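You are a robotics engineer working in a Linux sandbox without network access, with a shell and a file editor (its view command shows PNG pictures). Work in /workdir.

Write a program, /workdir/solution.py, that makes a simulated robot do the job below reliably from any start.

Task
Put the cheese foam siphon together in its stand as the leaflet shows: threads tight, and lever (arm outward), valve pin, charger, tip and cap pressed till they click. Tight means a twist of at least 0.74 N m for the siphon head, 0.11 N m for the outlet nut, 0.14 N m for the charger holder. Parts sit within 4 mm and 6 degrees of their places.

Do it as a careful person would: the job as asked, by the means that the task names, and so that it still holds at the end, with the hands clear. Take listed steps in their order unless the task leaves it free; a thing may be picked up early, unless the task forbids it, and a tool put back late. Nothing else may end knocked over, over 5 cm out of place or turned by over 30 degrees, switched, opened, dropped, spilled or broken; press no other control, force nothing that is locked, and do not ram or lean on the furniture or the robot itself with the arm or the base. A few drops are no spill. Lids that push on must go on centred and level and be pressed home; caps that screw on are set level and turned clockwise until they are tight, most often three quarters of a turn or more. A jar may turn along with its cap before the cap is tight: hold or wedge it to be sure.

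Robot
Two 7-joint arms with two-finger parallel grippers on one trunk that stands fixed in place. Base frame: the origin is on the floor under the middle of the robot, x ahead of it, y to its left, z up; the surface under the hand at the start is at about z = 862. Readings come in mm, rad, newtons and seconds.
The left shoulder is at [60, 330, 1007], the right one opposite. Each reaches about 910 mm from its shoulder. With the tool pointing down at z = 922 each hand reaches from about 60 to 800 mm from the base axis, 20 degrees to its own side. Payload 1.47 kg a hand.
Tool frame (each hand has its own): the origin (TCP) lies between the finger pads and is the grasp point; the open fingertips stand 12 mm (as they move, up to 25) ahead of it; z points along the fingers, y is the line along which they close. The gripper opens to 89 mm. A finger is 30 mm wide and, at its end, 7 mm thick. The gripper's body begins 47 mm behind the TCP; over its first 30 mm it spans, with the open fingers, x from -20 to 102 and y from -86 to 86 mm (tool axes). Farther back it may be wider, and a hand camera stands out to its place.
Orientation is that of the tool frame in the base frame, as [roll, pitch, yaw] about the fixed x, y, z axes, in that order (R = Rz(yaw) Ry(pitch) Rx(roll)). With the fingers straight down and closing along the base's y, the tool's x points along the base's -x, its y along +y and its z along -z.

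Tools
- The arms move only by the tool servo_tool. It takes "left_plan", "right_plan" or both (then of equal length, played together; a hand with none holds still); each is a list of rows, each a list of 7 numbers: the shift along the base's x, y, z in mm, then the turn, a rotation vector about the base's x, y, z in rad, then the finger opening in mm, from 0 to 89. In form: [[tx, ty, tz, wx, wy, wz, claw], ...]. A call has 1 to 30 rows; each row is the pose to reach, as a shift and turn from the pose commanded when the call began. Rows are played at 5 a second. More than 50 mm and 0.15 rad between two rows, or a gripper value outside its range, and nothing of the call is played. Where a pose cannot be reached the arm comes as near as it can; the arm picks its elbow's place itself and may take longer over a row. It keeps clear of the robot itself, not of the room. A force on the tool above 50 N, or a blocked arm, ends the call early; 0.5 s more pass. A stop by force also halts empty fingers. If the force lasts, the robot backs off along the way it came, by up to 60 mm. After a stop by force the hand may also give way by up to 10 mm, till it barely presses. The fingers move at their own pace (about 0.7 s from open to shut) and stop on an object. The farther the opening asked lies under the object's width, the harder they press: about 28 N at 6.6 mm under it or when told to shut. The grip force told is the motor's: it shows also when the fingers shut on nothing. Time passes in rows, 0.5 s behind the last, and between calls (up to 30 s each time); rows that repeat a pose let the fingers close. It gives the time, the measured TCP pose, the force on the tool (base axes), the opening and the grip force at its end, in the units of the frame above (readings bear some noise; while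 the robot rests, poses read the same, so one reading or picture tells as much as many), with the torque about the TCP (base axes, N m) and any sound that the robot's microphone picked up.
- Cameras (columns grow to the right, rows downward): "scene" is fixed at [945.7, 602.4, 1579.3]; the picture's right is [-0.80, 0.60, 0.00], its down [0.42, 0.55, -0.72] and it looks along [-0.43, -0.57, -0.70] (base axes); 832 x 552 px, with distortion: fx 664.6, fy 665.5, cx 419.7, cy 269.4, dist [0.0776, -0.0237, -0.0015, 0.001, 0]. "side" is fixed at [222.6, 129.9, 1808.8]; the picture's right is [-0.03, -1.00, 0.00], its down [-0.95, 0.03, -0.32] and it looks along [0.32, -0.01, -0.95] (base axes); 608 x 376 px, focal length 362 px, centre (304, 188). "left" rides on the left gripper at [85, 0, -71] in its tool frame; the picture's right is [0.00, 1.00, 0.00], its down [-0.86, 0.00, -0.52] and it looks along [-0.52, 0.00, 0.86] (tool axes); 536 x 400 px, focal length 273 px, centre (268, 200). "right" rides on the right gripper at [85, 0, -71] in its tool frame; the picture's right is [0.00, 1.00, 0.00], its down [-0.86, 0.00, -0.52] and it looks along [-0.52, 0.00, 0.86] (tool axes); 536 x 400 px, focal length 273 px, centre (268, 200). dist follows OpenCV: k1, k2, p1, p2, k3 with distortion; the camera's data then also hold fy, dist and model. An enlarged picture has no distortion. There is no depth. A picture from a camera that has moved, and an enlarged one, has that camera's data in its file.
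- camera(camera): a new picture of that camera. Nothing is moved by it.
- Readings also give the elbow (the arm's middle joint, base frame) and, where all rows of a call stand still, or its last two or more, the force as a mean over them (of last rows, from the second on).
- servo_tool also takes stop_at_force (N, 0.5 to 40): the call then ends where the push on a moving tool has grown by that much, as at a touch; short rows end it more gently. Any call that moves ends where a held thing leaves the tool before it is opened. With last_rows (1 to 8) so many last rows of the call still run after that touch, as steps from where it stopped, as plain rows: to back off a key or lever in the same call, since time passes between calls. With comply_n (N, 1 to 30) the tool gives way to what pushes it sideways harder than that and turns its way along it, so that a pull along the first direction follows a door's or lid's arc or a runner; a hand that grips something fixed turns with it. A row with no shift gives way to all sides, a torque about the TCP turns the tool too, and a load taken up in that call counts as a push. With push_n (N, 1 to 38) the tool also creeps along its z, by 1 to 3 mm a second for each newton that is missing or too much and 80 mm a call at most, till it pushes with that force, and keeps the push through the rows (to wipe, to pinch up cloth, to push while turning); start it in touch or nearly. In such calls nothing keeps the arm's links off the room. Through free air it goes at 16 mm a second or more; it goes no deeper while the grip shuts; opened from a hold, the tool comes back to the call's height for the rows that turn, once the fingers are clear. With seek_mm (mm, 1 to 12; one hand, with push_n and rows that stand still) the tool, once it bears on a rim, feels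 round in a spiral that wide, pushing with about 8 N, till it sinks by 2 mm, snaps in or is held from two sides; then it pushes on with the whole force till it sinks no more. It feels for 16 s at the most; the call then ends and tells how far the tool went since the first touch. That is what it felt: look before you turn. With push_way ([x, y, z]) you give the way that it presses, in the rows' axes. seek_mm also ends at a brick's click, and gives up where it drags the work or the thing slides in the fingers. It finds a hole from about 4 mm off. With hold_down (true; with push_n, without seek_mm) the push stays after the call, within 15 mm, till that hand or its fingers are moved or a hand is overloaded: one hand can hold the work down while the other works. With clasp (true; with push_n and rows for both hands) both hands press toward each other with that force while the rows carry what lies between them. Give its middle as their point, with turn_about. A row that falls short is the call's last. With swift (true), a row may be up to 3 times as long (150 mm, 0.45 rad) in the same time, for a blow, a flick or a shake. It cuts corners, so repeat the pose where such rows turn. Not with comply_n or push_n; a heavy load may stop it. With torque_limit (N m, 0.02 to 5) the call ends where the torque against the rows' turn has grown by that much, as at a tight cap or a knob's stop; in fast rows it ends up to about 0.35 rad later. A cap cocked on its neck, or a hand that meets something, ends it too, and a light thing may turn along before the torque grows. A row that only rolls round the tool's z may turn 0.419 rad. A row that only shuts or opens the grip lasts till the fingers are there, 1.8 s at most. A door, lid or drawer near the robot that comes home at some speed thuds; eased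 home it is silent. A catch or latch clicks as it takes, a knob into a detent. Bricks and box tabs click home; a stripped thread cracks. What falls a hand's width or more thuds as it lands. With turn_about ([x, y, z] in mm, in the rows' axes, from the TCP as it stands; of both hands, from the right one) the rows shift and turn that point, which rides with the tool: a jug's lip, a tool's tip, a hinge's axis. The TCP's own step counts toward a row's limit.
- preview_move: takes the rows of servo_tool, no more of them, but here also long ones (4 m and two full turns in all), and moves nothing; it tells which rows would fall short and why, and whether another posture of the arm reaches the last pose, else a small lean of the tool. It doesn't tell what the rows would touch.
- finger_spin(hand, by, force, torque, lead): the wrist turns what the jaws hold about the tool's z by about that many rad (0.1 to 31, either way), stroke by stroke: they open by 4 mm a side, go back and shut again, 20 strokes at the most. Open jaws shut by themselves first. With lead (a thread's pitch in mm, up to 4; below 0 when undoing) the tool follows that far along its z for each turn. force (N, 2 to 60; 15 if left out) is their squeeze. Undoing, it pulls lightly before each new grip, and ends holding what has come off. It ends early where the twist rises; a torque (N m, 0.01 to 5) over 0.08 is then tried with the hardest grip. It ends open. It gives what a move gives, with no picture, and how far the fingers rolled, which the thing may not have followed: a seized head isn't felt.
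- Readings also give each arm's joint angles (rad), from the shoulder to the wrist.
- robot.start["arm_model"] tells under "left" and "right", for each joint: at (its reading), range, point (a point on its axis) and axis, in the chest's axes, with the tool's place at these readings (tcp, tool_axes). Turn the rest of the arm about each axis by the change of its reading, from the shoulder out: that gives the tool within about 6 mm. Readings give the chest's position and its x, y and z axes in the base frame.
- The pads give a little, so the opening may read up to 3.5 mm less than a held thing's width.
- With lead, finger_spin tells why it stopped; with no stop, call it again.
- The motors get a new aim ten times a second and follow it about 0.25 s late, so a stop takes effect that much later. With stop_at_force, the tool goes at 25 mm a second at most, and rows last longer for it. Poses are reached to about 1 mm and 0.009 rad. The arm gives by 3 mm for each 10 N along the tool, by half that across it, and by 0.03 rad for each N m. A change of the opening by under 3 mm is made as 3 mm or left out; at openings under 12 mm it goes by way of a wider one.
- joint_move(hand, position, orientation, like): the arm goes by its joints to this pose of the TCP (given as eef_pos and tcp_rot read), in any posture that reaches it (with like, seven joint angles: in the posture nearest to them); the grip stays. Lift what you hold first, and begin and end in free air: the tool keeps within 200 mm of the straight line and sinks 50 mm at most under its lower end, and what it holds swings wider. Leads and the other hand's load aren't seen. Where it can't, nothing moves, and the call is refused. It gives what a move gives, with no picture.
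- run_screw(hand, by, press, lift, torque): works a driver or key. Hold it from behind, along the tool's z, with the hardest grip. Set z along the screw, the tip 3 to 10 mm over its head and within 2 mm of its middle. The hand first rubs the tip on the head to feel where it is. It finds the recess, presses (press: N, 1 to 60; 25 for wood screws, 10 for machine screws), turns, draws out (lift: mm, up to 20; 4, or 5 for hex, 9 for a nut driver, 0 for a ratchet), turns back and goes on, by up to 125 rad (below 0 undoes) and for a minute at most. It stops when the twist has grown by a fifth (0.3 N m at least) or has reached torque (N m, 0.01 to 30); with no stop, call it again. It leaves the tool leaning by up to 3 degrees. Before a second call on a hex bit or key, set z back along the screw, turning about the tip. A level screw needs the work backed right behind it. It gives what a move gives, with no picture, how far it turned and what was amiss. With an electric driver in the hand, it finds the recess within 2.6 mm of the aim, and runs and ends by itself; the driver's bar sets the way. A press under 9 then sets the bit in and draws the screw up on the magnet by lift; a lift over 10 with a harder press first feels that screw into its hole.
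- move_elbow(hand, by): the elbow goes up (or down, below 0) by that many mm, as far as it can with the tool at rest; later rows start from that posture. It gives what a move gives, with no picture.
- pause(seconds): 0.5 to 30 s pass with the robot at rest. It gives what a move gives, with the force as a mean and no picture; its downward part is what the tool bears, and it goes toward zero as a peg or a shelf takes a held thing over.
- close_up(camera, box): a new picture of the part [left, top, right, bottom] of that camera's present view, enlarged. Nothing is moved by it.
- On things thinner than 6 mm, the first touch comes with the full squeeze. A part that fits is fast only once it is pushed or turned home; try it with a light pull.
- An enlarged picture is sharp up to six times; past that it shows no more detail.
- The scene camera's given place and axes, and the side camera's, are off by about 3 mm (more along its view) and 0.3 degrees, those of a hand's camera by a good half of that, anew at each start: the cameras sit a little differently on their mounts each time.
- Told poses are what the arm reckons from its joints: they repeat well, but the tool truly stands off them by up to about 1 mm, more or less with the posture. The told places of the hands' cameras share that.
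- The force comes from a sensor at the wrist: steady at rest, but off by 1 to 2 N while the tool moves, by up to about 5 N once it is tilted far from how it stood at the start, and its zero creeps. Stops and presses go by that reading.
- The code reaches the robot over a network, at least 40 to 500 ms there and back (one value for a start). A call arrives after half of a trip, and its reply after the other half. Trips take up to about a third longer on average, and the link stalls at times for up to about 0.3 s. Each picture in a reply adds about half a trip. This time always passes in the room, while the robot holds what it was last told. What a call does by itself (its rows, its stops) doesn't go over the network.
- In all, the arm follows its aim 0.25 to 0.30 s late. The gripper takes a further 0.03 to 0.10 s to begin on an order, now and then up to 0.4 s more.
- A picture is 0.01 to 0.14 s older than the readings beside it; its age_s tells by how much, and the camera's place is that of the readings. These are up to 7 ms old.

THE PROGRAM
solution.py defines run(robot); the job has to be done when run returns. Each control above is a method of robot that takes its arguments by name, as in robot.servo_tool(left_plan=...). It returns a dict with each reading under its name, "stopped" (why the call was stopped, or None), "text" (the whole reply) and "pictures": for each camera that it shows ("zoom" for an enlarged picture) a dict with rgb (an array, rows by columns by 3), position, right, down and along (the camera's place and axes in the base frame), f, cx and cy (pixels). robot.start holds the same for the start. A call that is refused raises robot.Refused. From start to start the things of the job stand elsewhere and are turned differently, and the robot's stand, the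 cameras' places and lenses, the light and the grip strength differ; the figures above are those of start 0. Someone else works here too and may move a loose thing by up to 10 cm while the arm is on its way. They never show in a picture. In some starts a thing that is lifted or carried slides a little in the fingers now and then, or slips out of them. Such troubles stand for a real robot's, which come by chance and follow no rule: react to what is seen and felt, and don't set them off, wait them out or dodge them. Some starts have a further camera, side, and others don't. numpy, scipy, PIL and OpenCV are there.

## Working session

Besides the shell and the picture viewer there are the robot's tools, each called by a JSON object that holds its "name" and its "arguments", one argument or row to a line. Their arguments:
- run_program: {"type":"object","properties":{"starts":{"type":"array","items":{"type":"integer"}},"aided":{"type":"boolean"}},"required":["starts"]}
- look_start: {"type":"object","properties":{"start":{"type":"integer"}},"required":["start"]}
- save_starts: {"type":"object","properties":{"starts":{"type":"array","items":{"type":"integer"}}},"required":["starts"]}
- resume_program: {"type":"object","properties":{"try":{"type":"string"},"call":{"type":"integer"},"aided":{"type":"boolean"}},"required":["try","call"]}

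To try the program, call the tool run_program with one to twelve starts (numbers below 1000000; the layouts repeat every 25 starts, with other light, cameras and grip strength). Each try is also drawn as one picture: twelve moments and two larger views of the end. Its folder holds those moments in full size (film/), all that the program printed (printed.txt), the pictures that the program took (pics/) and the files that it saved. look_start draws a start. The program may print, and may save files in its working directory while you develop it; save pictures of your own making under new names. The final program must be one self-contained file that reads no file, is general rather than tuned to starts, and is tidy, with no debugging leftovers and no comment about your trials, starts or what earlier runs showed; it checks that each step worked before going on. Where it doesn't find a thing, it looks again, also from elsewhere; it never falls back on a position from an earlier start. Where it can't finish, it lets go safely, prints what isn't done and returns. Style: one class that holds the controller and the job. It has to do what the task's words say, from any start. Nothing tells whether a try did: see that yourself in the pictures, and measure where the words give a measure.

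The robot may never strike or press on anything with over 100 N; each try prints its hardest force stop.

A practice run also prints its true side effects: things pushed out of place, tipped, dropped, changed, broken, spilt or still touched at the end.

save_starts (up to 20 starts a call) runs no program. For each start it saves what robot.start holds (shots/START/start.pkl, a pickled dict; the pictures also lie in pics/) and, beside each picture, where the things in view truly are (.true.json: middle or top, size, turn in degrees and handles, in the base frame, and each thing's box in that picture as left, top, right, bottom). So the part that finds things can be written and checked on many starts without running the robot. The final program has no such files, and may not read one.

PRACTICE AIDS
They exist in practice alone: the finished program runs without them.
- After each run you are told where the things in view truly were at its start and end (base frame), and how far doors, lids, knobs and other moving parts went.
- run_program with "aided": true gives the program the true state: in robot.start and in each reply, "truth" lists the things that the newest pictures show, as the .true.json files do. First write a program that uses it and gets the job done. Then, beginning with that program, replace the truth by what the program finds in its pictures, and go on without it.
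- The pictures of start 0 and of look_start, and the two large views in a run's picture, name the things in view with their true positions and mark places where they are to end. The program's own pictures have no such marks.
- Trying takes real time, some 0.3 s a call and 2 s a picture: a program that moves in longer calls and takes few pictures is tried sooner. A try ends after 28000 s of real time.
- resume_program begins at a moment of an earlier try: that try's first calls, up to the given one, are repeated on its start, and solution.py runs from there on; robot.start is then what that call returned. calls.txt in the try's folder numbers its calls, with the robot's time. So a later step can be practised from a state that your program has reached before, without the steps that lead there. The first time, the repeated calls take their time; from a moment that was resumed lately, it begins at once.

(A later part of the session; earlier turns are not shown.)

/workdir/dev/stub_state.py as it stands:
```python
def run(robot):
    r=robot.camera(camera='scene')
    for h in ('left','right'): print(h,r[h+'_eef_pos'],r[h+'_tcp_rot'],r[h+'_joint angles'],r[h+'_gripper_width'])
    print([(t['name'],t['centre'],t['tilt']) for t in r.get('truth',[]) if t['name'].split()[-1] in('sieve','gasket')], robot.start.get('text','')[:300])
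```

{"name": "resume_program", "arguments": {
  "try": "060_start280",
  "call": 198,
  "aided": true
}}

```text
start 280: the program crashed; ended at 351 s after 1 calls; force stops 0; side effects: none; picture: runs/062_start280/film.png
truly, at the start (base frame, mm): siphon stand middle [513.0, 6.0, 881.0], turned -142.0 degrees; siphon bottle middle [616.0, -84.0, 934.0], turned 100.0 degrees; neck sieve middle [394.0, 79.0, 871.0], turned -178.0 degrees; head gasket middle [734.0, 32.0, 867.0], turned 93.0 degrees; siphon head middle [792.0, 165.0, 884.0], turned -62.0 degrees; siphon lever middle [508.0, -236.0, 868.0], turned -56.0 degrees; brass valve pin middle [647.0, 32.0, 866.0], turned -172.0 degrees; outlet nut middle [685.0, 249.0, 873.0], turned 4.0 degrees; gas charger middle [318.0, -43.0, 871.0], turned 21.0 degrees; charger holder middle [394.0, -117.0, 875.0], turned -171.0 degrees; foam tip middle [558.0, 158.0, 871.0], turned 21.0 degrees; tip cap middle [614.0, 170.0, 871.0], turned -71.0 degrees; small drying block middle [453.0, -228.0, 878.0], turned -130.0 degrees
truly, at the end (base frame, mm): siphon stand middle [481.0, -25.0, 881.0], turned -142.0 degrees; siphon bottle middle [480.0, -24.0, 942.0], turned 113.0 degrees; neck sieve middle [484.0, -22.0, 1028.0], turned -32.0 degrees; head gasket middle [170.0, 55.0, 61.0], turned -17.0 degrees; siphon head middle [792.0, 165.0, 884.0], turned -62.0 degrees; siphon lever middle [508.0, -236.0, 868.0], turned -56.0 degrees; brass valve pin middle [647.0, 32.0, 866.0], turned -172.0 degrees; outlet nut middle [685.0, 249.0, 873.0], turned 4.0 degrees; gas charger middle [322.0, -53.0, 871.0], turned -69.0 degrees; charger holder middle [394.0, -117.0, 875.0], turned -171.0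 degrees; foam tip middle [558.0, 158.0, 871.0], turned 21.0 degrees; tip cap middle [614.0, 170.0, 871.0], turned -71.0 degrees; small drying block middle [453.0, -228.0, 878.0], turned -130.0 degrees; leaflet middle [801.0, -245.0, 983.0], turned -146.0 degrees
Traceback (most recent call last):
  File "solution.py", line 3, in run
    for h in ('left','right'): print(h,r[h+'_eef_pos'],r[h+'_tcp_rot'],r[h+'_joint angles'],r[h+'_gripper_width'])
                                       ~^^^^^^^^^^^^^^
KeyError: 'left_eef_pos'
```

```bash
cd /workdir; dev/mk
```

```text
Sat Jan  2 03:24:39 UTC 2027
```

```bash
cd /workdir; cat > solution.py <<'E'
import numpy as np
from scipy.spatial.transform import Rotation
def run(robot):
    def show(tag,r):
        t=robot.camera(camera='scene').get('truth',[])
        print(tag,r['clock'],{k[6:]:r[k] for k in r if k.startswith('right_') and 'joint' not in k and 'elbow' not in k},r.get('stopped'),[l for l in r.get('text','').split('\n') if 'heard' in l],[(t['name'],t['centre'],t['tilt']) for t in t if t['name'].split()[-1] in('sieve','gasket')])
    r=robot.servo_tool(right_plan=[[0,0,0,0,0,0,54]]); show('open',r)
E
cp solution.py dev/stub_open.py
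```

```text
(no output)
```

{"name": "resume_program", "arguments": {
  "try": "060_start280",
  "call": 196,
  "aided": true
}}

```text
start 280: the program ran to its end; ended at 350 s after 2 calls; force stops 0; side effects: none; picture: runs/063_start280/film.png
truly, at the start (base frame, mm): siphon stand middle [513.0, 6.0, 881.0], turned -142.0 degrees; siphon bottle middle [616.0, -84.0, 934.0], turned 100.0 degrees; neck sieve middle [394.0, 79.0, 871.0], turned -178.0 degrees; head gasket middle [734.0, 32.0, 867.0], turned 93.0 degrees; siphon head middle [792.0, 165.0, 884.0], turned -62.0 degrees; siphon lever middle [508.0, -236.0, 868.0], turned -56.0 degrees; brass valve pin middle [647.0, 32.0, 866.0], turned -172.0 degrees; outlet nut middle [685.0, 249.0, 873.0], turned 4.0 degrees; gas charger middle [318.0, -43.0, 871.0], turned 21.0 degrees; charger holder middle [394.0, -117.0, 875.0], turned -171.0 degrees; foam tip middle [558.0, 158.0, 871.0], turned 21.0 degrees; tip cap middle [614.0, 170.0, 871.0], turned -71.0 degrees; small drying block middle [453.0, -228.0, 878.0], turned -130.0 degrees
truly, at the end (base frame, mm): siphon stand middle [481.0, -25.0, 881.0], turned -142.0 degrees; siphon bottle middle [480.0, -24.0, 942.0], turned 113.0 degrees; neck sieve middle [481.0, -24.0, 1010.0], turned -177.0 degrees; head gasket middle [481.0, -24.0, 1018.0], turned 129.0 degrees; siphon head middle [792.0, 165.0, 884.0], turned -62.0 degrees; siphon lever middle [508.0, -236.0, 868.0], turned -56.0 degrees; brass valve pin middle [647.0, 32.0, 866.0], turned -172.0 degrees; outlet nut middle [685.0, 249.0, 873.0], turned 4.0 degrees; gas charger middle [318.0, -43.0, 871.0], turned 21.0 degrees; charger holder middle [394.0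, -117.0, 875.0], turned -171.0 degrees; foam tip middle [558.0, 158.0, 871.0], turned 21.0 degrees; tip cap middle [614.0, 170.0, 871.0], turned -71.0 degrees; small drying block middle [453.0, -228.0, 878.0], turned -130.0 degrees; leaflet middle [801.0, -245.0, 983.0], turned -146.0 degrees
open 349.5 {'eef_pos': [480.9, -26.5, 1048.3], 'tcp_rot': [-3.141, 0.531, -1.548], 'contact_force': [0.7, -0.2, 0.3], 'mean force': [0.61, -0.18, 0.33], 'ft_torque': [-0.02, 0.08, 0.05], 'gripper_width': 53.6, 'grasp_force': 0.2} None [] [('neck sieve', [481.0, -24.0, 1010.0], 0), ('head gasket', [481.0, -24.0, 1018.0], 0)]
```

```bash
cd /workdir; cat > solution.py <<'E'
def run(robot):
    r=robot.start
    print(r['clock'],{k[6:]:r[k] for k in r if k.startswith('right_') and 'joint' not in k and 'elbow' not in k},r.get('stopped'),r['text'][-300:])
    print([(t['name'],t['centre'],t['tilt']) for t in robot.camera(camera='scene').get('truth',[]) if t['name'].split()[-1] in('sieve','gasket')])
E
cp solution.py dev/stub_state.py
```

```text
(no output)
```

{"name": "resume_program", "arguments": {
  "try": "060_start280",
  "call": 197,
  "aided": true
}}

```text
start 280: the program ran to its end; ended at 350 s after 1 calls; force stops 0; side effects: siphon gasket is still touched; picture: runs/064_start280/film.png
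truly, at the start (base frame, mm): siphon stand middle [513.0, 6.0, 881.0], turned -142.0 degrees; siphon bottle middle [616.0, -84.0, 934.0], turned 100.0 degrees; neck sieve middle [394.0, 79.0, 871.0], turned -178.0 degrees; head gasket middle [734.0, 32.0, 867.0], turned 93.0 degrees; siphon head middle [792.0, 165.0, 884.0], turned -62.0 degrees; siphon lever middle [508.0, -236.0, 868.0], turned -56.0 degrees; brass valve pin middle [647.0, 32.0, 866.0], turned -172.0 degrees; outlet nut middle [685.0, 249.0, 873.0], turned 4.0 degrees; gas charger middle [318.0, -43.0, 871.0], turned 21.0 degrees; charger holder middle [394.0, -117.0, 875.0], turned -171.0 degrees; foam tip middle [558.0, 158.0, 871.0], turned 21.0 degrees; tip cap middle [614.0, 170.0, 871.0], turned -71.0 degrees; small drying block middle [453.0, -228.0, 878.0], turned -130.0 degrees
truly, at the end (base frame, mm): siphon stand middle [481.0, -25.0, 881.0], turned -142.0 degrees; siphon bottle middle [480.0, -24.0, 942.0], turned 113.0 degrees; neck sieve middle [484.0, -22.0, 1028.0], turned -31.0 degrees; head gasket middle [459.0, -18.0, 1028.0], turned 87.0 degrees; siphon head middle [792.0, 165.0, 884.0], turned -62.0 degrees; siphon lever middle [508.0, -236.0, 868.0], turned -56.0 degrees; brass valve pin middle [647.0, 32.0, 866.0], turned -172.0 degrees; outlet nut middle [685.0, 249.0, 873.0], turned 4.0 degrees; gas charger middle [318.0, -43.0, 871.0], turned 21.0 degrees; charger holder middle [394.0, -117.0, 875.0], turned -171.0 degrees; foam tip middle [558.0, 158.0, 871.0], turned 21.0 degrees; tip cap middle [614.0, 170.0, 871.0], turned -71.0 degrees; small drying block middle [453.0, -228.0, 878.0], turned -130.0 degrees; leaflet middle [801.0, -245.0, 983.0], turned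 -146.0 degrees
349.7 {'eef_pos': [480.8, -26.5, 1048.0], 'tcp_rot': [3.142, 0.531, -1.548], 'contact_force': [0.3, -0.2, 0.2], 'mean force': [0.46, -0.18, 0.34], 'ft_torque': [0.0, 0.03, 0.02], 'gripper_width': 53.6, 'grasp_force': 0.1} None 53.6
right_grasp_force: 0.1
right_joint angles: [0.386, -0.047, 0.056, 1.977, 0.564, 1.052, 1.745]
right_elbow: [94.9, -312.9, 1302.2]
right joints allow a turn about the tool's z of: [1.222, -4.712]
chest position: [-0.0, -0.1, 1007.1]
chest axes: [[1.0, 0.0, 0.0], [0.0, 1.0, 0.0], [0.0, 0.0, 1.0]]
[('neck sieve', [485.0, -17.0, 1037.0], 126), ('head gasket', [462.0, -21.0, 1030.0], 82)]
```

```bash
cd /workdir; dev/mk; grep -h -B7 -A4 "> lower gasket" runs/059_start287/printed.txt runs/04[5-9]_*/printed.txt 2>/dev/null | grep "lower<set_in\|let_go\|truth" | cut -c1-150 | head -40
```

```text
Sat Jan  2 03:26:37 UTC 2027
#196 t346 lower<set_in l 0,0,-5.5 r0.00 c28 stop=4 -> 470.1,-20.9,1046.6 F 0,-0.6,2.7 M 0.05,0.02,0.03 w26 g4 (4s) stopped in row 5 (left hand): the h
#198 t347 let_go<set_in l 0,0,0 r0.00 c54 -> 469.9,-20.7,1046.3 F 0.2,-0.2,0.2 M 0.02,0.05,0.02 w54 g0 (3s)
#199 t348 let_go<set_in l -7.5,6.2,43.9 r0.00 c54 -> 462,-14.3,1090.7 F 0.1,-0.5,-0.1 M 0.07,0.03,0.02 w54 g0 (1s)
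#320 t559 lower<set_in l 0,0,-5.6 r0.00 c28 stop=4 -> 473.7,-19.1,1045.3 F 0.3,-1.4,0.7 M 0.18,-0.06,0 w29.2 g3 (2s)
      truth gasket [480.0, -25.0, 1023.0] yaw 64.0 tilt 1 [1017.0, 1028.0]
#322 t560 let_go<set_in l 0.4,-1.1,1.7 r0.00 c28 -> 473.9,-20.5,1045.5 F -0.2,-1.1,-0.6 M 0.17,-0.02,0.01 w29.2 g3 (2s)
#323 t562 let_go<set_in l 0,0,0 r0.00 c54 -> 474.1,-20.5,1045.8 F -0.2,-1.1,-1.1 M 0.17,-0.03,0 w53.8 g0 (1s)
#324 t563 let_go<set_in l 0.5,0.2,45 r0.00 c54 -> 474.3,-19.7,1090.2 F 0,-1.1,-1.2 M 0.17,0.01,0.01 w53.8 g0 (1s)
#315 t560 lower<set_in r 0,0,-5.5 r0.00 c28 stop=4 -> 481.4,-22.7,1044.4 F -0.2,-0.6,2.3 M 0.03,-0.04,0.01 w27.7 g4 (2s)
      truth gasket [481.0, -25.0, 1023.0] yaw -62.0 tilt 1 [1017.0, 1028.0]
#317 t561 let_go<set_in r 0,0,0 r0.00 c54 -> 481.3,-22.7,1043.2 F -0.1,-0.2,0.1 M 0.04,-0.01,0 w53.8 g0 (2s)
#318 t563 let_go<set_in r 0.6,0.1,45 r0.00 c54 -> 481.5,-22.8,1087.1 F -0.1,-0.4,0.4 M 0.07,-0.01,0 w53.8 g0 (1s)
```

```bash
cd /workdir; cat > dev/stub_cycle.py <<'E'
import numpy as np, time
def run(robot):
    rng=np.random.default_rng(SEED)
    def go(*rows,**k): return robot.servo_tool(right_plan=[[float(v) for v in r] for r in rows],**k)
    def truth(): return [(t['centre'],t['tilt']) for t in robot.camera(camera='left').get('truth',[]) if t['name'].split()[-1] in('sieve','gasket')]
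    t0=time.time(); log=[]
    for i in range(N):
        d=np.r_[rng.uniform(-.8,.8,2),rng.uniform(*UP),rng.uniform(-.03,.03,2),0]*(i>0)
        if i: go([*d,28])
        time.sleep(rng.uniform(0,.3))
        if SLOW:
            for w in SLOW: go([0]*6+[w])
        r=go([0]*6+[54])
        go([*-d,54]); r=go([0]*6+[28]); log.append('%.0f/%.0f'%(r['right_gripper_width'],r['right_grasp_force']))
        if r['right_grasp_force']<1 or r['right_gripper_width']>33 or i%10==9:
            t=truth(); log.append(str(t))
            if len(t)<2 or t[0][0][2]>1012 or t[1][0][2]>1022: print('UPSET at cycle',i,d.round(2)); break
    print(len(log),' '.join(log)[-700:],'real %.0f s'%(time.time()-t0))
E
(cat dev/stub_cycle.py; echo "SEED=1; N=50; UP=(0,1.5); SLOW=()") > solution.py
```

```text
(no output)
```

{"name": "resume_program", "arguments": {
  "try": "060_start280",
  "call": 196,
  "aided": true
}}

```text
start 280: the program ran to its end; ended at 592 s after 209 calls; force stops 0; side effects: siphon gasket is still touched; picture: runs/065_start280/film.png
truly, at the start (base frame, mm): siphon stand middle [513.0, 6.0, 881.0], turned -142.0 degrees; siphon bottle middle [616.0, -84.0, 934.0], turned 100.0 degrees; neck sieve middle [394.0, 79.0, 871.0], turned -178.0 degrees; head gasket middle [734.0, 32.0, 867.0], turned 93.0 degrees; siphon head middle [792.0, 165.0, 884.0], turned -62.0 degrees; siphon lever middle [508.0, -236.0, 868.0], turned -56.0 degrees; brass valve pin middle [647.0, 32.0, 866.0], turned -172.0 degrees; outlet nut middle [685.0, 249.0, 873.0], turned 4.0 degrees; gas charger middle [318.0, -43.0, 871.0], turned 21.0 degrees; charger holder middle [394.0, -117.0, 875.0], turned -171.0 degrees; foam tip middle [558.0, 158.0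, 871.0], turned 21.0 degrees; tip cap middle [614.0, 170.0, 871.0], turned -71.0 degrees; small drying block middle [453.0, -228.0, 878.0], turned -130.0 degrees
truly, at the end (base frame, mm): siphon stand middle [481.0, -25.0, 881.0], turned -142.0 degrees; siphon bottle middle [481.0, -24.0, 942.0], turned 113.0 degrees; neck sieve middle [480.0, -24.0, 1010.0], turned -180.0 degrees; head gasket middle [481.0, -23.0, 1018.0], turned 120.0 degrees; siphon head middle [792.0, 165.0, 884.0], turned -62.0 degrees; siphon lever middle [508.0, -236.0, 868.0], turned -56.0 degrees; brass valve pin middle [647.0, 32.0, 866.0], turned -172.0 degrees; outlet nut middle [685.0, 249.0, 873.0], turned 4.0 degrees; gas charger middle [318.0, -43.0, 871.0], turned 21.0 degrees; charger holder middle [394.0, -117.0, 875.0], turned -171.0 degrees; foam tip middle [558.0, 158.0, 871.0], turned 21.0 degrees; tip cap middle [614.0, 170.0, 871.0], turned -71.0 degrees; small drying block middle [453.0, -228.0, 878.0], turned -130.0 degrees; leaflet middle [801.0, -245.0, 983.0], turned -146.0 degrees
60 29/3 27/3 29/2 29/2 [([481.0, -23.0, 1010.0], 0), ([481.0, -22.0, 1018.0], 0)] 29/2 29/2 29/2 29/2 29/2 29/3 29/2 29/3 29/3 29/3 [([481.0, -23.0, 1010.0], 0), ([481.0, -22.0, 1018.0], 0)] 29/3 29/3 29/3 29/3 29/3 29/3 29/3 29/3 29/2 29/3 [([481.0, -23.0, 1010.0], 0), ([480.0, -22.0, 1018.0], 4)] 29/2 29/2 29/3 29/2 28/0 [([481.0, -23.0, 1010.0], 0), ([482.0, -22.0, 1018.0], 0)] 28/0 [([481.0, -23.0, 1010.0], 0), ([482.0, -22.0, 1018.0], 0)] 28/0 [([481.0, -23.0, 1010.0], 0), ([482.0, -22.0, 1018.0], 0)] 28/0 [([481.0, -23.0, 1010.0], 0), ([481.0, -22.0, 1018.0], 0)] 28/0 [([480.0, -25.0, 1010.0], 0), ([480.0, -23.0, 1018.0], 0)] 28/0 [([480.0, -24.0, 1010.0], 0), ([481.0, -23.0, 1018.0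], 0)] real 567 s
```

```bash
cd /workdir; dev/mk
```

```text
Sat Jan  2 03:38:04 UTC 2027
```

```bash
cd /workdir && cmp solution.py tmp/final_v9.py && echo same && wc solution.py && grep -n "def let_go" -A32 solution.py
```

```text
same
  2186  14926 123169 solution.py
1520:    def let_go(self, hand, back=45, slip=(0, 0, 0)):
1521-        """Stop pushing, open the fingers a little, slip them off that way if one is given, and draw the hand back."""
1522-        if size(place(self.tool(hand)) - self.aimed[hand]) > 2:
1523-            self.nudge(hand, place(self.tool(hand)) - self.aimed[hand], pace=4)
1524-        tool, width = self.tool(hand), self.opening(hand)
1525-        if self.held[hand]:
1526-            name, within = self.held[hand]
1527-            self.poses[name], self.held[hand], width = tool @ within, None, max(width, WIDTHS[name])
1528-        if np.any(slip):
1529-            self.nudge(hand, claw=width + 6)
1530-            self.nudge(hand, slip, pace=4, stop_at_force=4)
1531-        self.nudge(hand, claw=width + 11)
1532-        self.nudge(hand, -back * axis(tool), pace=15)
1533-
1534-    def put_down(self, hand):
1535-        """Lay what the hand holds on a free spot, turned so that it is easy to take again; tells whether it did."""
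1536-        name, within = self.held[hand]
1537-        routes, options = self.ways_down(name, within)
1538-        self.park(OTHER[hand])
1539-        if name == PARTS[len(self.built)]:
1540-            costs = np.full(len(routes), np.inf)
1541-            for _, index, _ in list({plan[1]: plan for plan in self.rank(hand, routes, **options)}.values())[:16]:
1542-                self.poses[name] = routes[index, -1] @ within
1543-                costs[index] = min(self.plan_pick(name, self.ways_in)[0], 50)
1544-                del self.poses[name]
1545-                if costs[index] < EASY_PICK / 2:
1546-                    break
1547-            options["costs"] = costs
1548-        index = self.reach(hand, routes, **options)
1549-        if index is None:
1550-            return False
1551-        self.slide(hand, shift(8 * Z) @ routes[index, -1], pace=5, stop_at_force=4)
1552-        self.slide(hand, shift(-3 * Z) @ routes[index, -1], pace=1.5, stop_at_force=3)
```

{"name": "run_program", "arguments": {
  "starts": [282,283,284,285,286,288,289,290]
}}

```text
start 282: the program ran to its end; ended at 1229 s after 739 calls; force stops 0; side effects: none; picture: runs/066_start282/film.png
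truly, at the start (base frame, mm): siphon stand middle [344.0, -46.0, 881.0], turned 137.0 degrees; siphon bottle middle [697.0, 201.0, 934.0], turned -129.0 degrees; neck sieve middle [698.0, 48.0, 871.0], turned -137.0 degrees; head gasket middle [787.0, 121.0, 867.0], turned -149.0 degrees; siphon head middle [632.0, 253.0, 884.0], turned 126.0 degrees; siphon lever middle [436.0, -55.0, 868.0], turned 120.0 degrees; brass valve pin middle [525.0, -20.0, 866.0], turned -101.0 degrees; outlet nut middle [619.0, -149.0, 873.0], turned 108.0 degrees; gas charger middle [614.0, 65.0, 871.0], turned -111.0 degrees; charger holder middle [685.0, -83.0, 875.0], turned 25.0 degrees; foam tip middle [517.0, 128.0, 871.0], turned -15.0 degrees; tip cap middle [586.0, 209.0, 871.0], turned -133.0 degrees; small drying block middle [511.0, -158.0, 878.0], turned -135.0 degrees; leaflet middle [737.0, -256.0, 983.0], turned -131.0 degrees
truly, at the end (base frame, mm): siphon stand middle [344.0, -46.0, 881.0], turned 137.0 degrees; siphon bottle middle [345.0, -46.0, 942.0], turned -70.0 degrees; neck sieve middle [346.0, -47.0, 1010.0], turned 171.0 degrees; head gasket middle [347.0, -46.0, 1018.0], turned 108.0 degrees; siphon head middle [345.0, -46.0, 1025.0], turned -138.0 degrees; siphon lever middle [325.0, -19.0, 1031.0], turned -138.0 degrees; brass valve pin middle [358.0, -35.0, 1050.0], turned 24.0 degrees; outlet nut middle [358.0, -35.0, 1057.0], turned -121.0 degrees; gas charger middle [334.0, -56.0, 1067.0], turned -69.0 degrees; charger holder middle [334.0, -56.0, 1074.0], turned -69.0 degrees; foam tip middle [358.0, -35.0, 1088.0], turned 104.0 degrees; tip cap middle [358.0, -35.0, 1104.0], turned -148.0 degrees
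The head is tight at 0.92 N m.
The lever is pressed home, with a click.
The pin is pressed home, with a click.
The nut is tight at 0.20 N m.
The charger is pressed home, with a click.
The holder is tight at 0.23 N m.
The tip is pressed home, with a click.
The cap is pressed home, with a click.
The siphon is put together.

start 283: the program ran to its end; ended at 1287 s after 736 calls; force stops 0; side effects: none; picture: runs/066_start283/film.png
truly, at the start (base frame, mm): siphon stand middle [697.0, -13.0, 881.0], turned 58.0 degrees; siphon bottle middle [534.0, 283.0, 934.0], turned 171.0 degrees; neck sieve middle [489.0, -201.0, 871.0], turned 80.0 degrees; head gasket middle [583.0, 196.0, 867.0], turned -114.0 degrees; siphon head middle [669.0, 219.0, 884.0], turned -179.0 degrees; siphon lever middle [655.0, 108.0, 868.0], turned -51.0 degrees; brass valve pin middle [570.0, -208.0, 866.0], turned -33.0 degrees; outlet nut middle [504.0, -266.0, 873.0], turned 84.0 degrees; gas charger middle [685.0, 116.0, 871.0], turned 71.0 degrees; charger holder middle [641.0, -171.0, 875.0], turned -98.0 degrees; foam tip middle [551.0, -75.0, 871.0], turned -157.0 degrees; tip cap middle [533.0, 15.0, 871.0], turned 135.0 degrees
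truly, at the end (base frame, mm): siphon stand middle [513.0, 76.0, 881.0], turned 58.0 degrees; siphon bottle middle [512.0, 74.0, 942.0], turned 87.0 degrees; neck sieve middle [513.0, 74.0, 1010.0], turned 44.0 degrees; head gasket middle [512.0, 73.0, 1018.0], turned 175.0 degrees; siphon head middle [512.0, 75.0, 1025.0], turned -75.0 degrees; siphon lever middle [479.0, 69.0, 1031.0], turned -74.0 degrees; brass valve pin middle [508.0, 91.0, 1050.0], turned -57.0 degrees; outlet nut middle [508.0, 91.0, 1057.0], turned -145.0 degrees; gas charger middle [516.0, 60.0, 1067.0], turned -75.0 degrees; charger holder middle [516.0, 60.0, 1074.0], turned -68.0 degrees; foam tip middle [508.0, 91.0, 1088.0], turned 94.0 degrees; tip cap middle [508.0, 91.0, 1104.0], turned 106.0 degrees
The gasket has slipped from the fingers.
The head is tight at 0.99 N m.
The lever is pressed home, with a click.
The pin is pressed home, with a click.
The nut is tight at 0.20 N m.
The charger is pressed home, with a click.
The holder is tight at 0.22 N m.
The tip is pressed home, with a click.
The cap is pressed home, with a click.
The siphon is put together.

start 284: the program ran to its end; ended at 469 s after 290 calls; force stops 0; side effects: siphon gasket on the floor; picture: runs/066_start284/film.png
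truly, at the start (base frame, mm): siphon stand middle [603.0, -80.0, 881.0], turned 37.0 degrees; siphon bottle middle [671.0, -176.0, 934.0], turned 137.0 degrees; neck sieve middle [538.0, 12.0, 871.0], turned -112.0 degrees; head gasket middle [797.0, 8.0, 867.0], turned -166.0 degrees; siphon head middle [721.0, 164.0, 884.0], turned -44.0 degrees; siphon lever middle [449.0, -268.0, 868.0], turned -54.0 degrees; brass valve pin middle [368.0, -106.0, 866.0], turned 159.0 degrees; outlet nut middle [477.0, -51.0, 873.0], turned 45.0 degrees; gas charger middle [508.0, -159.0, 871.0], turned 177.0 degrees; charger holder middle [613.0, 83.0, 875.0], turned -79.0 degrees; foam tip middle [782.0, -108.0, 871.0], turned 80.0 degrees; tip cap middle [369.0, -198.0, 871.0], turned -32.0 degrees; small drying block middle [547.0, -264.0, 878.0], turned -135.0 degrees
truly, at the end (base frame, mm): siphon stand middle [495.0, -116.0, 881.0], turned 37.0 degrees; siphon bottle middle [495.0, -116.0, 942.0], turned 168.0 degrees; neck sieve middle [495.0, -115.0, 1010.0], turned -124.0 degrees; head gasket middle [399.0, -1117.0, 5.0], turned 78.0 degrees; siphon head middle [721.0, 164.0, 884.0], turned -44.0 degrees; siphon lever middle [449.0, -268.0, 868.0], turned -54.0 degrees; brass valve pin middle [368.0, -106.0, 866.0], turned 159.0 degrees; outlet nut middle [396.0, -150.0, 873.0], turned 30.0 degrees; gas charger middle [420.0, -230.0, 871.0], turned -90.0 degrees; charger holder middle [613.0, 83.0, 875.0], turned -79.0 degrees; foam tip middle [341.0, -161.0, 872.0], turned 30.0 degrees; tip cap middle [369.0, -198.0, 871.0], turned -32.0 degrees; small drying block middle [547.0, -264.0, 878.0], turned -135.0 degrees
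The gasket has slipped from the fingers.
Not fitted: gasket, head, lever, pin, nut, charger, holder, tip, cap

start 285: the program ran to its end; ended at 1466 s after 790 calls; force stops 0; side effects: none; picture: runs/066_start285/film.png
truly, at the start (base frame, mm): siphon stand middle [517.0, 92.0, 881.0], turned -167.0 degrees; siphon bottle middle [485.0, 235.0, 934.0], turned -145.0 degrees; neck sieve middle [493.0, 366.0, 871.0], turned 92.0 degrees; head gasket middle [406.0, -26.0, 867.0], turned 19.0 degrees; siphon head middle [587.0, 298.0, 884.0], turned 101.0 degrees; siphon lever middle [627.0, 72.0, 868.0], turned 152.0 degrees; brass valve pin middle [496.0, -17.0, 866.0], turned -142.0 degrees; outlet nut middle [401.0, 141.0, 873.0], turned 65.0 degrees; gas charger middle [652.0, 220.0, 871.0], turned 141.0 degrees; charger holder middle [489.0, -83.0, 875.0], turned 3.0 degrees; foam tip middle [414.0, -172.0, 871.0], turned -139.0 degrees; tip cap middle [382.0, 250.0, 871.0], turned 14.0 degrees; small drying block middle [623.0, -100.0, 878.0], turned -90.0 degrees
truly, at the end (base frame, mm): siphon stand middle [517.0, 92.0, 881.0], turned -167.0 degrees; siphon bottle middle [516.0, 91.0, 942.0], turned -141.0 degrees; neck sieve middle [516.0, 92.0, 1010.0], turned 68.0 degrees; head gasket middle [516.0, 92.0, 1018.0], turned 37.0 degrees; siphon head middle [516.0, 91.0, 1025.0], turned -106.0 degrees; siphon lever middle [485.0, 104.0, 1031.0], turned -106.0 degrees; brass valve pin middle [521.0, 108.0, 1050.0], turned 44.0 degrees; outlet nut middle [521.0, 108.0, 1057.0], turned -6.0 degrees; gas charger middle [512.0, 77.0, 1067.0], turned -11.0 degrees; charger holder middle [512.0, 77.0, 1074.0], turned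 -85.0 degrees; foam tip middle [521.0, 108.0, 1088.0], turned 61.0 degrees; tip cap middle [521.0, 108.0, 1104.0], turned 101.0 degrees
The head is tight at 1.14 N m.
The lever is pressed home, with a click.
The pin is pressed home, with a click.
The nut is tight at 0.20 N m.
The charger is pressed home, with a click.
The holder is tight at 0.23 N m.
The tip is pressed home, with a click.
The cap is pressed home, with a click.
The siphon is put together.

start 286: the program ran to its end; ended at 1469 s after 764 calls; force stops 0; side effects: none; picture: runs/066_start286/film.png
truly, at the start (base frame, mm): siphon stand middle [625.0, -47.0, 881.0], turned 81.0 degrees; siphon bottle middle [470.0, -145.0, 934.0], turned 36.0 degrees; neck sieve middle [448.0, 45.0, 871.0], turned 148.0 degrees; head gasket middle [661.0, 246.0, 867.0], turned 137.0 degrees; siphon head middle [580.0, 115.0, 884.0], turned 117.0 degrees; siphon lever middle [713.0, -103.0, 868.0], turned 112.0 degrees; brass valve pin middle [548.0, 55.0, 866.0], turned 67.0 degrees; outlet nut middle [585.0, -253.0, 873.0], turned 77.0 degrees; gas charger middle [421.0, -56.0, 871.0], turned -80.0 degrees; charger holder middle [490.0, 0.0, 875.0], turned -145.0 degrees; foam tip middle [357.0, -156.0, 871.0], turned -137.0 degrees; tip cap middle [647.0, -192.0, 871.0], turned 90.0 degrees; small drying block middle [511.0, -228.0, 878.0], turned -135.0 degrees
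truly, at the end (base frame, mm): siphon stand middle [517.0, -78.0, 881.0], turned 81.0 degrees; siphon bottle middle [517.0, -78.0, 942.0], turned -178.0 degrees; neck sieve middle [516.0, -78.0, 1010.0], turned -83.0 degrees; head gasket middle [515.0, -78.0, 1018.0], turned -129.0 degrees; siphon head middle [517.0, -78.0, 1025.0], turned 53.0 degrees; siphon lever middle [541.0, -100.0, 1031.0], turned 52.0 degrees; brass valve pin middle [506.0, -92.0, 1050.0], turned 90.0 degrees; outlet nut middle [506.0, -92.0, 1057.0], turned 178.0 degrees; gas charger middle [525.0, -66.0, 1067.0], turned 68.0 degrees; charger holder middle [526.0, -66.0, 1074.0], turned 64.0 degrees; foam tip middle [506.0, -91.0, 1088.0], turned -110.0 degrees; tip cap middle [506.0, -91.0, 1104.0], turned 118.0 degrees; small drying block middle [511.0, -228.0, 878.0], turned -135.0 degrees
The head is tight at 0.89 N m.
The lever is pressed home, with a click.
The pin is pressed home, with a click.
The nut is tight at 0.20 N m.
The charger is pressed home, with a click.
The holder is tight at 0.22 N m.
The tip is pressed home, with a click.
The cap is pressed home, with a click.
The siphon is put together.

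start 288: the program ran to its end; ended at 1345 s after 721 calls; force stops 0; side effects: none; picture: runs/066_start288/film.png
truly, at the start (base frame, mm): siphon stand middle [460.0, 19.0, 881.0], turned 90.0 degrees; siphon bottle middle [578.0, 112.0, 934.0], turned 158.0 degrees; neck sieve middle [446.0, 337.0, 871.0], turned -119.0 degrees; head gasket middle [446.0, 230.0, 867.0], turned 14.0 degrees; siphon head middle [595.0, 271.0, 884.0], turned 124.0 degrees; siphon lever middle [357.0, -101.0, 868.0], turned -173.0 degrees; brass valve pin middle [451.0, -212.0, 866.0], turned 129.0 degrees; outlet nut middle [492.0, -170.0, 873.0], turned 95.0 degrees; gas charger middle [320.0, -60.0, 871.0], turned 37.0 degrees; charger holder middle [587.0, -286.0, 875.0], turned 149.0 degrees; foam tip middle [348.0, 93.0, 871.0], turned 83.0 degrees; tip cap middle [656.0, -92.0, 871.0], turned -63.0 degrees; small drying block middle [573.0, -150.0, 878.0], turned -90.0 degrees
truly, at the end (base frame, mm): siphon stand middle [459.0, 19.0, 881.0], turned 90.0 degrees; siphon bottle middle [459.0, 19.0, 942.0], turned -139.0 degrees; neck sieve middle [459.0, 18.0, 1010.0], turned -114.0 degrees; head gasket middle [458.0, 19.0, 1018.0], turned 28.0 degrees; siphon head middle [459.0, 19.0, 1025.0], turned -45.0 degrees; siphon lever middle [433.0, -2.0, 1031.0], turned -47.0 degrees; brass valve pin middle [447.0, 31.0, 1050.0], turned -49.0 degrees; outlet nut middle [447.0, 31.0, 1057.0], turned 172.0 degrees; gas charger middle [470.0, 8.0, 1067.0], turned -55.0 degrees; charger holder middle [470.0, 8.0, 1074.0], turned -55.0 degrees; foam tip middle [447.0, 31.0, 1088.0], turned 105.0 degrees; tip cap middle [447.0, 31.0, 1104.0],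 turned -71.0 degrees
The head is tight at 1.05 N m.
The lever is pressed home, with a click.
The pin is pressed home, with a click.
The nut is tight at 0.18 N m.
The charger is pressed home, with a click.
The holder is tight at 0.26 N m.
The tip is pressed home, with a click.
The cap is pressed home, with a click.
The siphon is put together.

start 289: the program ran to its end; ended at 1279 s after 768 calls; force stops 0; side effects: none; picture: runs/066_start289/film.png
truly, at the start (base frame, mm): siphon stand middle [575.0, 4.0, 881.0], turned 158.0 degrees; siphon bottle middle [708.0, 97.0, 934.0], turned 14.0 degrees; neck sieve middle [475.0, 110.0, 871.0], turned 63.0 degrees; head gasket middle [685.0, 216.0, 867.0], turned 152.0 degrees; siphon head middle [789.0, 159.0, 884.0], turned 62.0 degrees; siphon lever middle [455.0, -190.0, 870.0], turned 143.0 degrees; brass valve pin middle [540.0, 201.0, 866.0], turned 4.0 degrees; outlet nut middle [378.0, -38.0, 873.0], turned -112.0 degrees; gas charger middle [467.0, -103.0, 871.0], turned 166.0 degrees; charger holder middle [484.0, -300.0, 875.0], turned 36.0 degrees; foam tip middle [385.0, 60.0, 871.0], turned 162.0 degrees; tip cap middle [610.0, -113.0, 871.0], turned -54.0 degrees; small drying block middle [484.0, -208.0, 878.0], turned -134.0 degrees
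truly, at the end (base frame, mm): siphon stand middle [481.0, -23.0, 881.0], turned 158.0 degrees; siphon bottle middle [482.0, -23.0, 942.0], turned 154.0 degrees; neck sieve middle [483.0, -22.0, 1010.0], turned 158.0 degrees; head gasket middle [482.0, -22.0, 1018.0], turned -130.0 degrees; siphon head middle [482.0, -23.0, 1025.0], turned -45.0 degrees; siphon lever middle [457.0, -45.0, 1031.0], turned -44.0 degrees; brass valve pin middle [470.0, -11.0, 1050.0], turned 77.0 degrees; outlet nut middle [470.0, -11.0, 1057.0], turned -10.0 degrees; gas charger middle [493.0, -34.0, 1067.0], turned 66.0 degrees; charger holder middle [493.0, -34.0, 1074.0], turned -67.0 degrees; foam tip middle [470.0, -11.0, 1088.0], turned 108.0 degrees; tip cap middle [470.0, -11.0, 1104.0], turned -128.0 degrees; small drying block middle [484.0, -208.0, 878.0], turned -134.0 degrees
The head is tight at 1.05 N m.
The lever is pressed home, with a click.
The pin is pressed home, with a click.
The nut is tight at 0.21 N m.
The charger is pressed home, with a click.
The holder is tight at 0.23 N m.
The tip is pressed home, with a click.
The cap is pressed home, with a click.
The siphon is put together.

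start 290: the program ran to its end; ended at 1646 s after 772 calls; force stops 0; side effects: none; picture: runs/066_start290/film.png
truly, at the start (base frame, mm): siphon stand middle [694.0, 209.0, 881.0], turned 2.0 degrees; siphon bottle middle [813.0, 92.0, 934.0], turned -77.0 degrees; neck sieve middle [539.0, -39.0, 871.0], turned 59.0 degrees; head gasket middle [551.0, 84.0, 867.0], turned -136.0 degrees; siphon head middle [632.0, 17.0, 884.0], turned -77.0 degrees; siphon lever middle [282.0, -63.0, 874.0], turned -70.0 degrees; brass valve pin middle [376.0, -21.0, 866.0], turned 86.0 degrees; outlet nut middle [509.0, 33.0, 873.0], turned 155.0 degrees; gas charger middle [332.0, -71.0, 871.0], turned -99.0 degrees; charger holder middle [466.0, -72.0, 875.0], turned -46.0 degrees; foam tip middle [387.0, -121.0, 871.0], turned 127.0 degrees; tip cap middle [755.0, -7.0, 871.0], turned -167.0 degrees; small drying block middle [476.0, -193.0, 878.0], turned -135.0 degrees
truly, at the end (base frame, mm): siphon stand middle [509.0, 69.0, 881.0], turned 2.0 degrees; siphon bottle middle [508.0, 68.0, 942.0], turned -122.0 degrees; neck sieve middle [508.0, 69.0, 1010.0], turned 73.0 degrees; head gasket middle [507.0, 69.0, 1018.0], turned -35.0 degrees; siphon head middle [508.0, 68.0, 1025.0], turned 100.0 degrees; siphon lever middle [542.0, 71.0, 1031.0], turned 100.0 degrees; brass valve pin middle [511.0, 52.0, 1050.0], turned -114.0 degrees; outlet nut middle [511.0, 52.0, 1057.0], turned 163.0 degrees; gas charger middle [506.0, 83.0, 1067.0], turned 90.0 degrees; charger holder middle [506.0, 83.0, 1074.0], turned 110.0 degrees; foam tip middle [511.0, 52.0, 1088.0], turned -83.0 degrees; tip cap middle [511.0, 52.0, 1104.0], turned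 156.0 degrees; small drying block middle [476.0, -193.0, 878.0], turned -135.0 degrees
The head is tight at 0.99 N m.
The lever is pressed home, with a click.
The pin is pressed home, with a click.
The nut is tight at 0.19 N m.
The charger is pressed home, with a click.
The holder is tight at 0.23 N m.
The tip is pressed home, with a click.
The cap is pressed home, with a click.
The siphon is put together.
```

```bash
cd /workdir && cat runs/066_start284/printed.txt && ls runs/066_start284 runs/066_start284/film && sed -n 150,290p runs/066_start284/calls.txt | cut -c1-220
```

```text
The gasket has slipped from the fingers.
Not fitted: gasket, head, lever, pin, nut, charger, holder, tip, cap
runs/066_start284:
calls.txt
film
film.png
pics
printed.txt
solution.py

runs/066_start284/film:
00_0s.png
01_17s.png
02_43s.png
03_63s.png
04_86s.png
05_136s.png
06_190s.png
07_227s.png
08_285s.png
09_338s.png
10_420s.png
11_469s.png
150 292.1 s servo_tool
151 293.2 s servo_tool
152 294.7 s servo_tool
153 296.8 s joint_move
154 298.9 s joint_move
155 301.7 s joint_move
156 301.8 s close_up
157 303.3 s joint_move
158 304.9 s joint_move
159 306.4 s joint_move
160 307.9 s joint_move
161 309.3 s joint_move
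162 309.4 s close_up
163 312.1 s joint_move
164 313.6 s joint_move
165 315.9 s joint_move
166 317.0 s servo_tool
167 318.7 s joint_move
168 320.2 s joint_move
169 320.3 s close_up
170 322.6 s servo_tool
171 324.2 s servo_tool
172 325.5 s servo_tool
173 327.0 s servo_tool
174 328.9 s servo_tool
175 331.0 s joint_move
176 332.3 s joint_move
177 334.8 s servo_tool
178 335.0 s close_up
179 337.5 s joint_move
180 339.6 s joint_move
181 339.7 s close_up
182 341.3 s joint_move
183 343.4 s joint_move
184 345.5 s joint_move
185 347.7 s joint_move
186 349.8 s joint_move
187 349.9 s close_up
188 352.0 s servo_tool
189 352.8 s servo_tool
190 355.6 s servo_tool
191 356.7 s servo_tool
192 358.1 s servo_tool
193 360.3 s joint_move
194 361.7 s joint_move
195 363.8 s joint_move
196 365.6 s joint_move
197 365.8 s close_up
198 367.6 s joint_move
199 369.3 s joint_move
200 369.4 s close_up
201 371.4 s servo_tool
202 373.7 s joint_move
203 373.8 s close_up
204 376.1 s servo_tool
205 377.7 s servo_tool
206 379.1 s servo_tool
207 380.4 s servo_tool
208 382.2 s servo_tool
209 384.4 s joint_move
210 385.9 s joint_move
211 388.4 s servo_tool
212 388.5 s close_up
213 390.9 s servo_tool
214 393.2 s joint_move
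215 395.6 s joint_move
216 395.8 s close_up
217 398.1 s joint_move
218 399.9 s joint_move
219 401.7 s joint_move
220 403.5 s joint_move
221 403.6 s close_up
222 405.7 s servo_tool
223 406.5 s servo_tool
224 408.5 s servo_tool
225 409.6 s servo_tool
226 410.8 s servo_tool
227 411.6 s servo_tool
228 412.5 s servo_tool
229 414.7 s joint_move
230 416.1 s servo_tool
231 418.0 s joint_move
232 418.1 s close_up
233 420.1 s joint_move
234 421.9 s joint_move
235 422.0 s close_up
236 425.2 s joint_move
237 427.2 s joint_move
238 428.7 s joint_move
239 430.1 s joint_move
240 430.1 s close_up
241 432.7 s joint_move
242 434.2 s joint_move
243 434.3 s close_up
244 434.5 s close_up
245 434.6 s close_up
246 434.8 s close_up
247 436.8 s joint_move
248 436.9 s close_up
249 437.1 s close_up
250 437.3 s close_up
251 437.4 s close_up
252 440.0 s joint_move
253 440.1 s close_up
254 440.3 s close_up
255 440.5 s close_up
256 440.6 s close_up
257 442.8 s joint_move
258 442.9 s close_up
259 443.1 s close_up
260 443.3 s close_up
261 443.4 s close_up
262 444.2 s close_up
263 446.5 s joint_move
264 446.7 s close_up
265 446.8 s close_up
266 447.0 s close_up
267 447.2 s close_up
268 449.5 s joint_move
269 449.6 s close_up
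270 449.7 s close_up
271 449.9 s close_up
272 450.1 s close_up
273 450.8 s close_up
274 453.3 s joint_move
275 453.4 s close_up
276 453.6 s close_up
277 453.8 s close_up
278 454.0 s close_up
279 457.0 s joint_move
280 457.1 s close_up
281 457.3 s close_up
282 457.5 s close_up
283 457.6 s close_up
284 459.4 s joint_move
285 460.9 s joint_move
286 463.4 s joint_move
287 463.6 s close_up
288 466.1 s joint_move
289 466.2 s close_up
290 469.3 s joint_move
```

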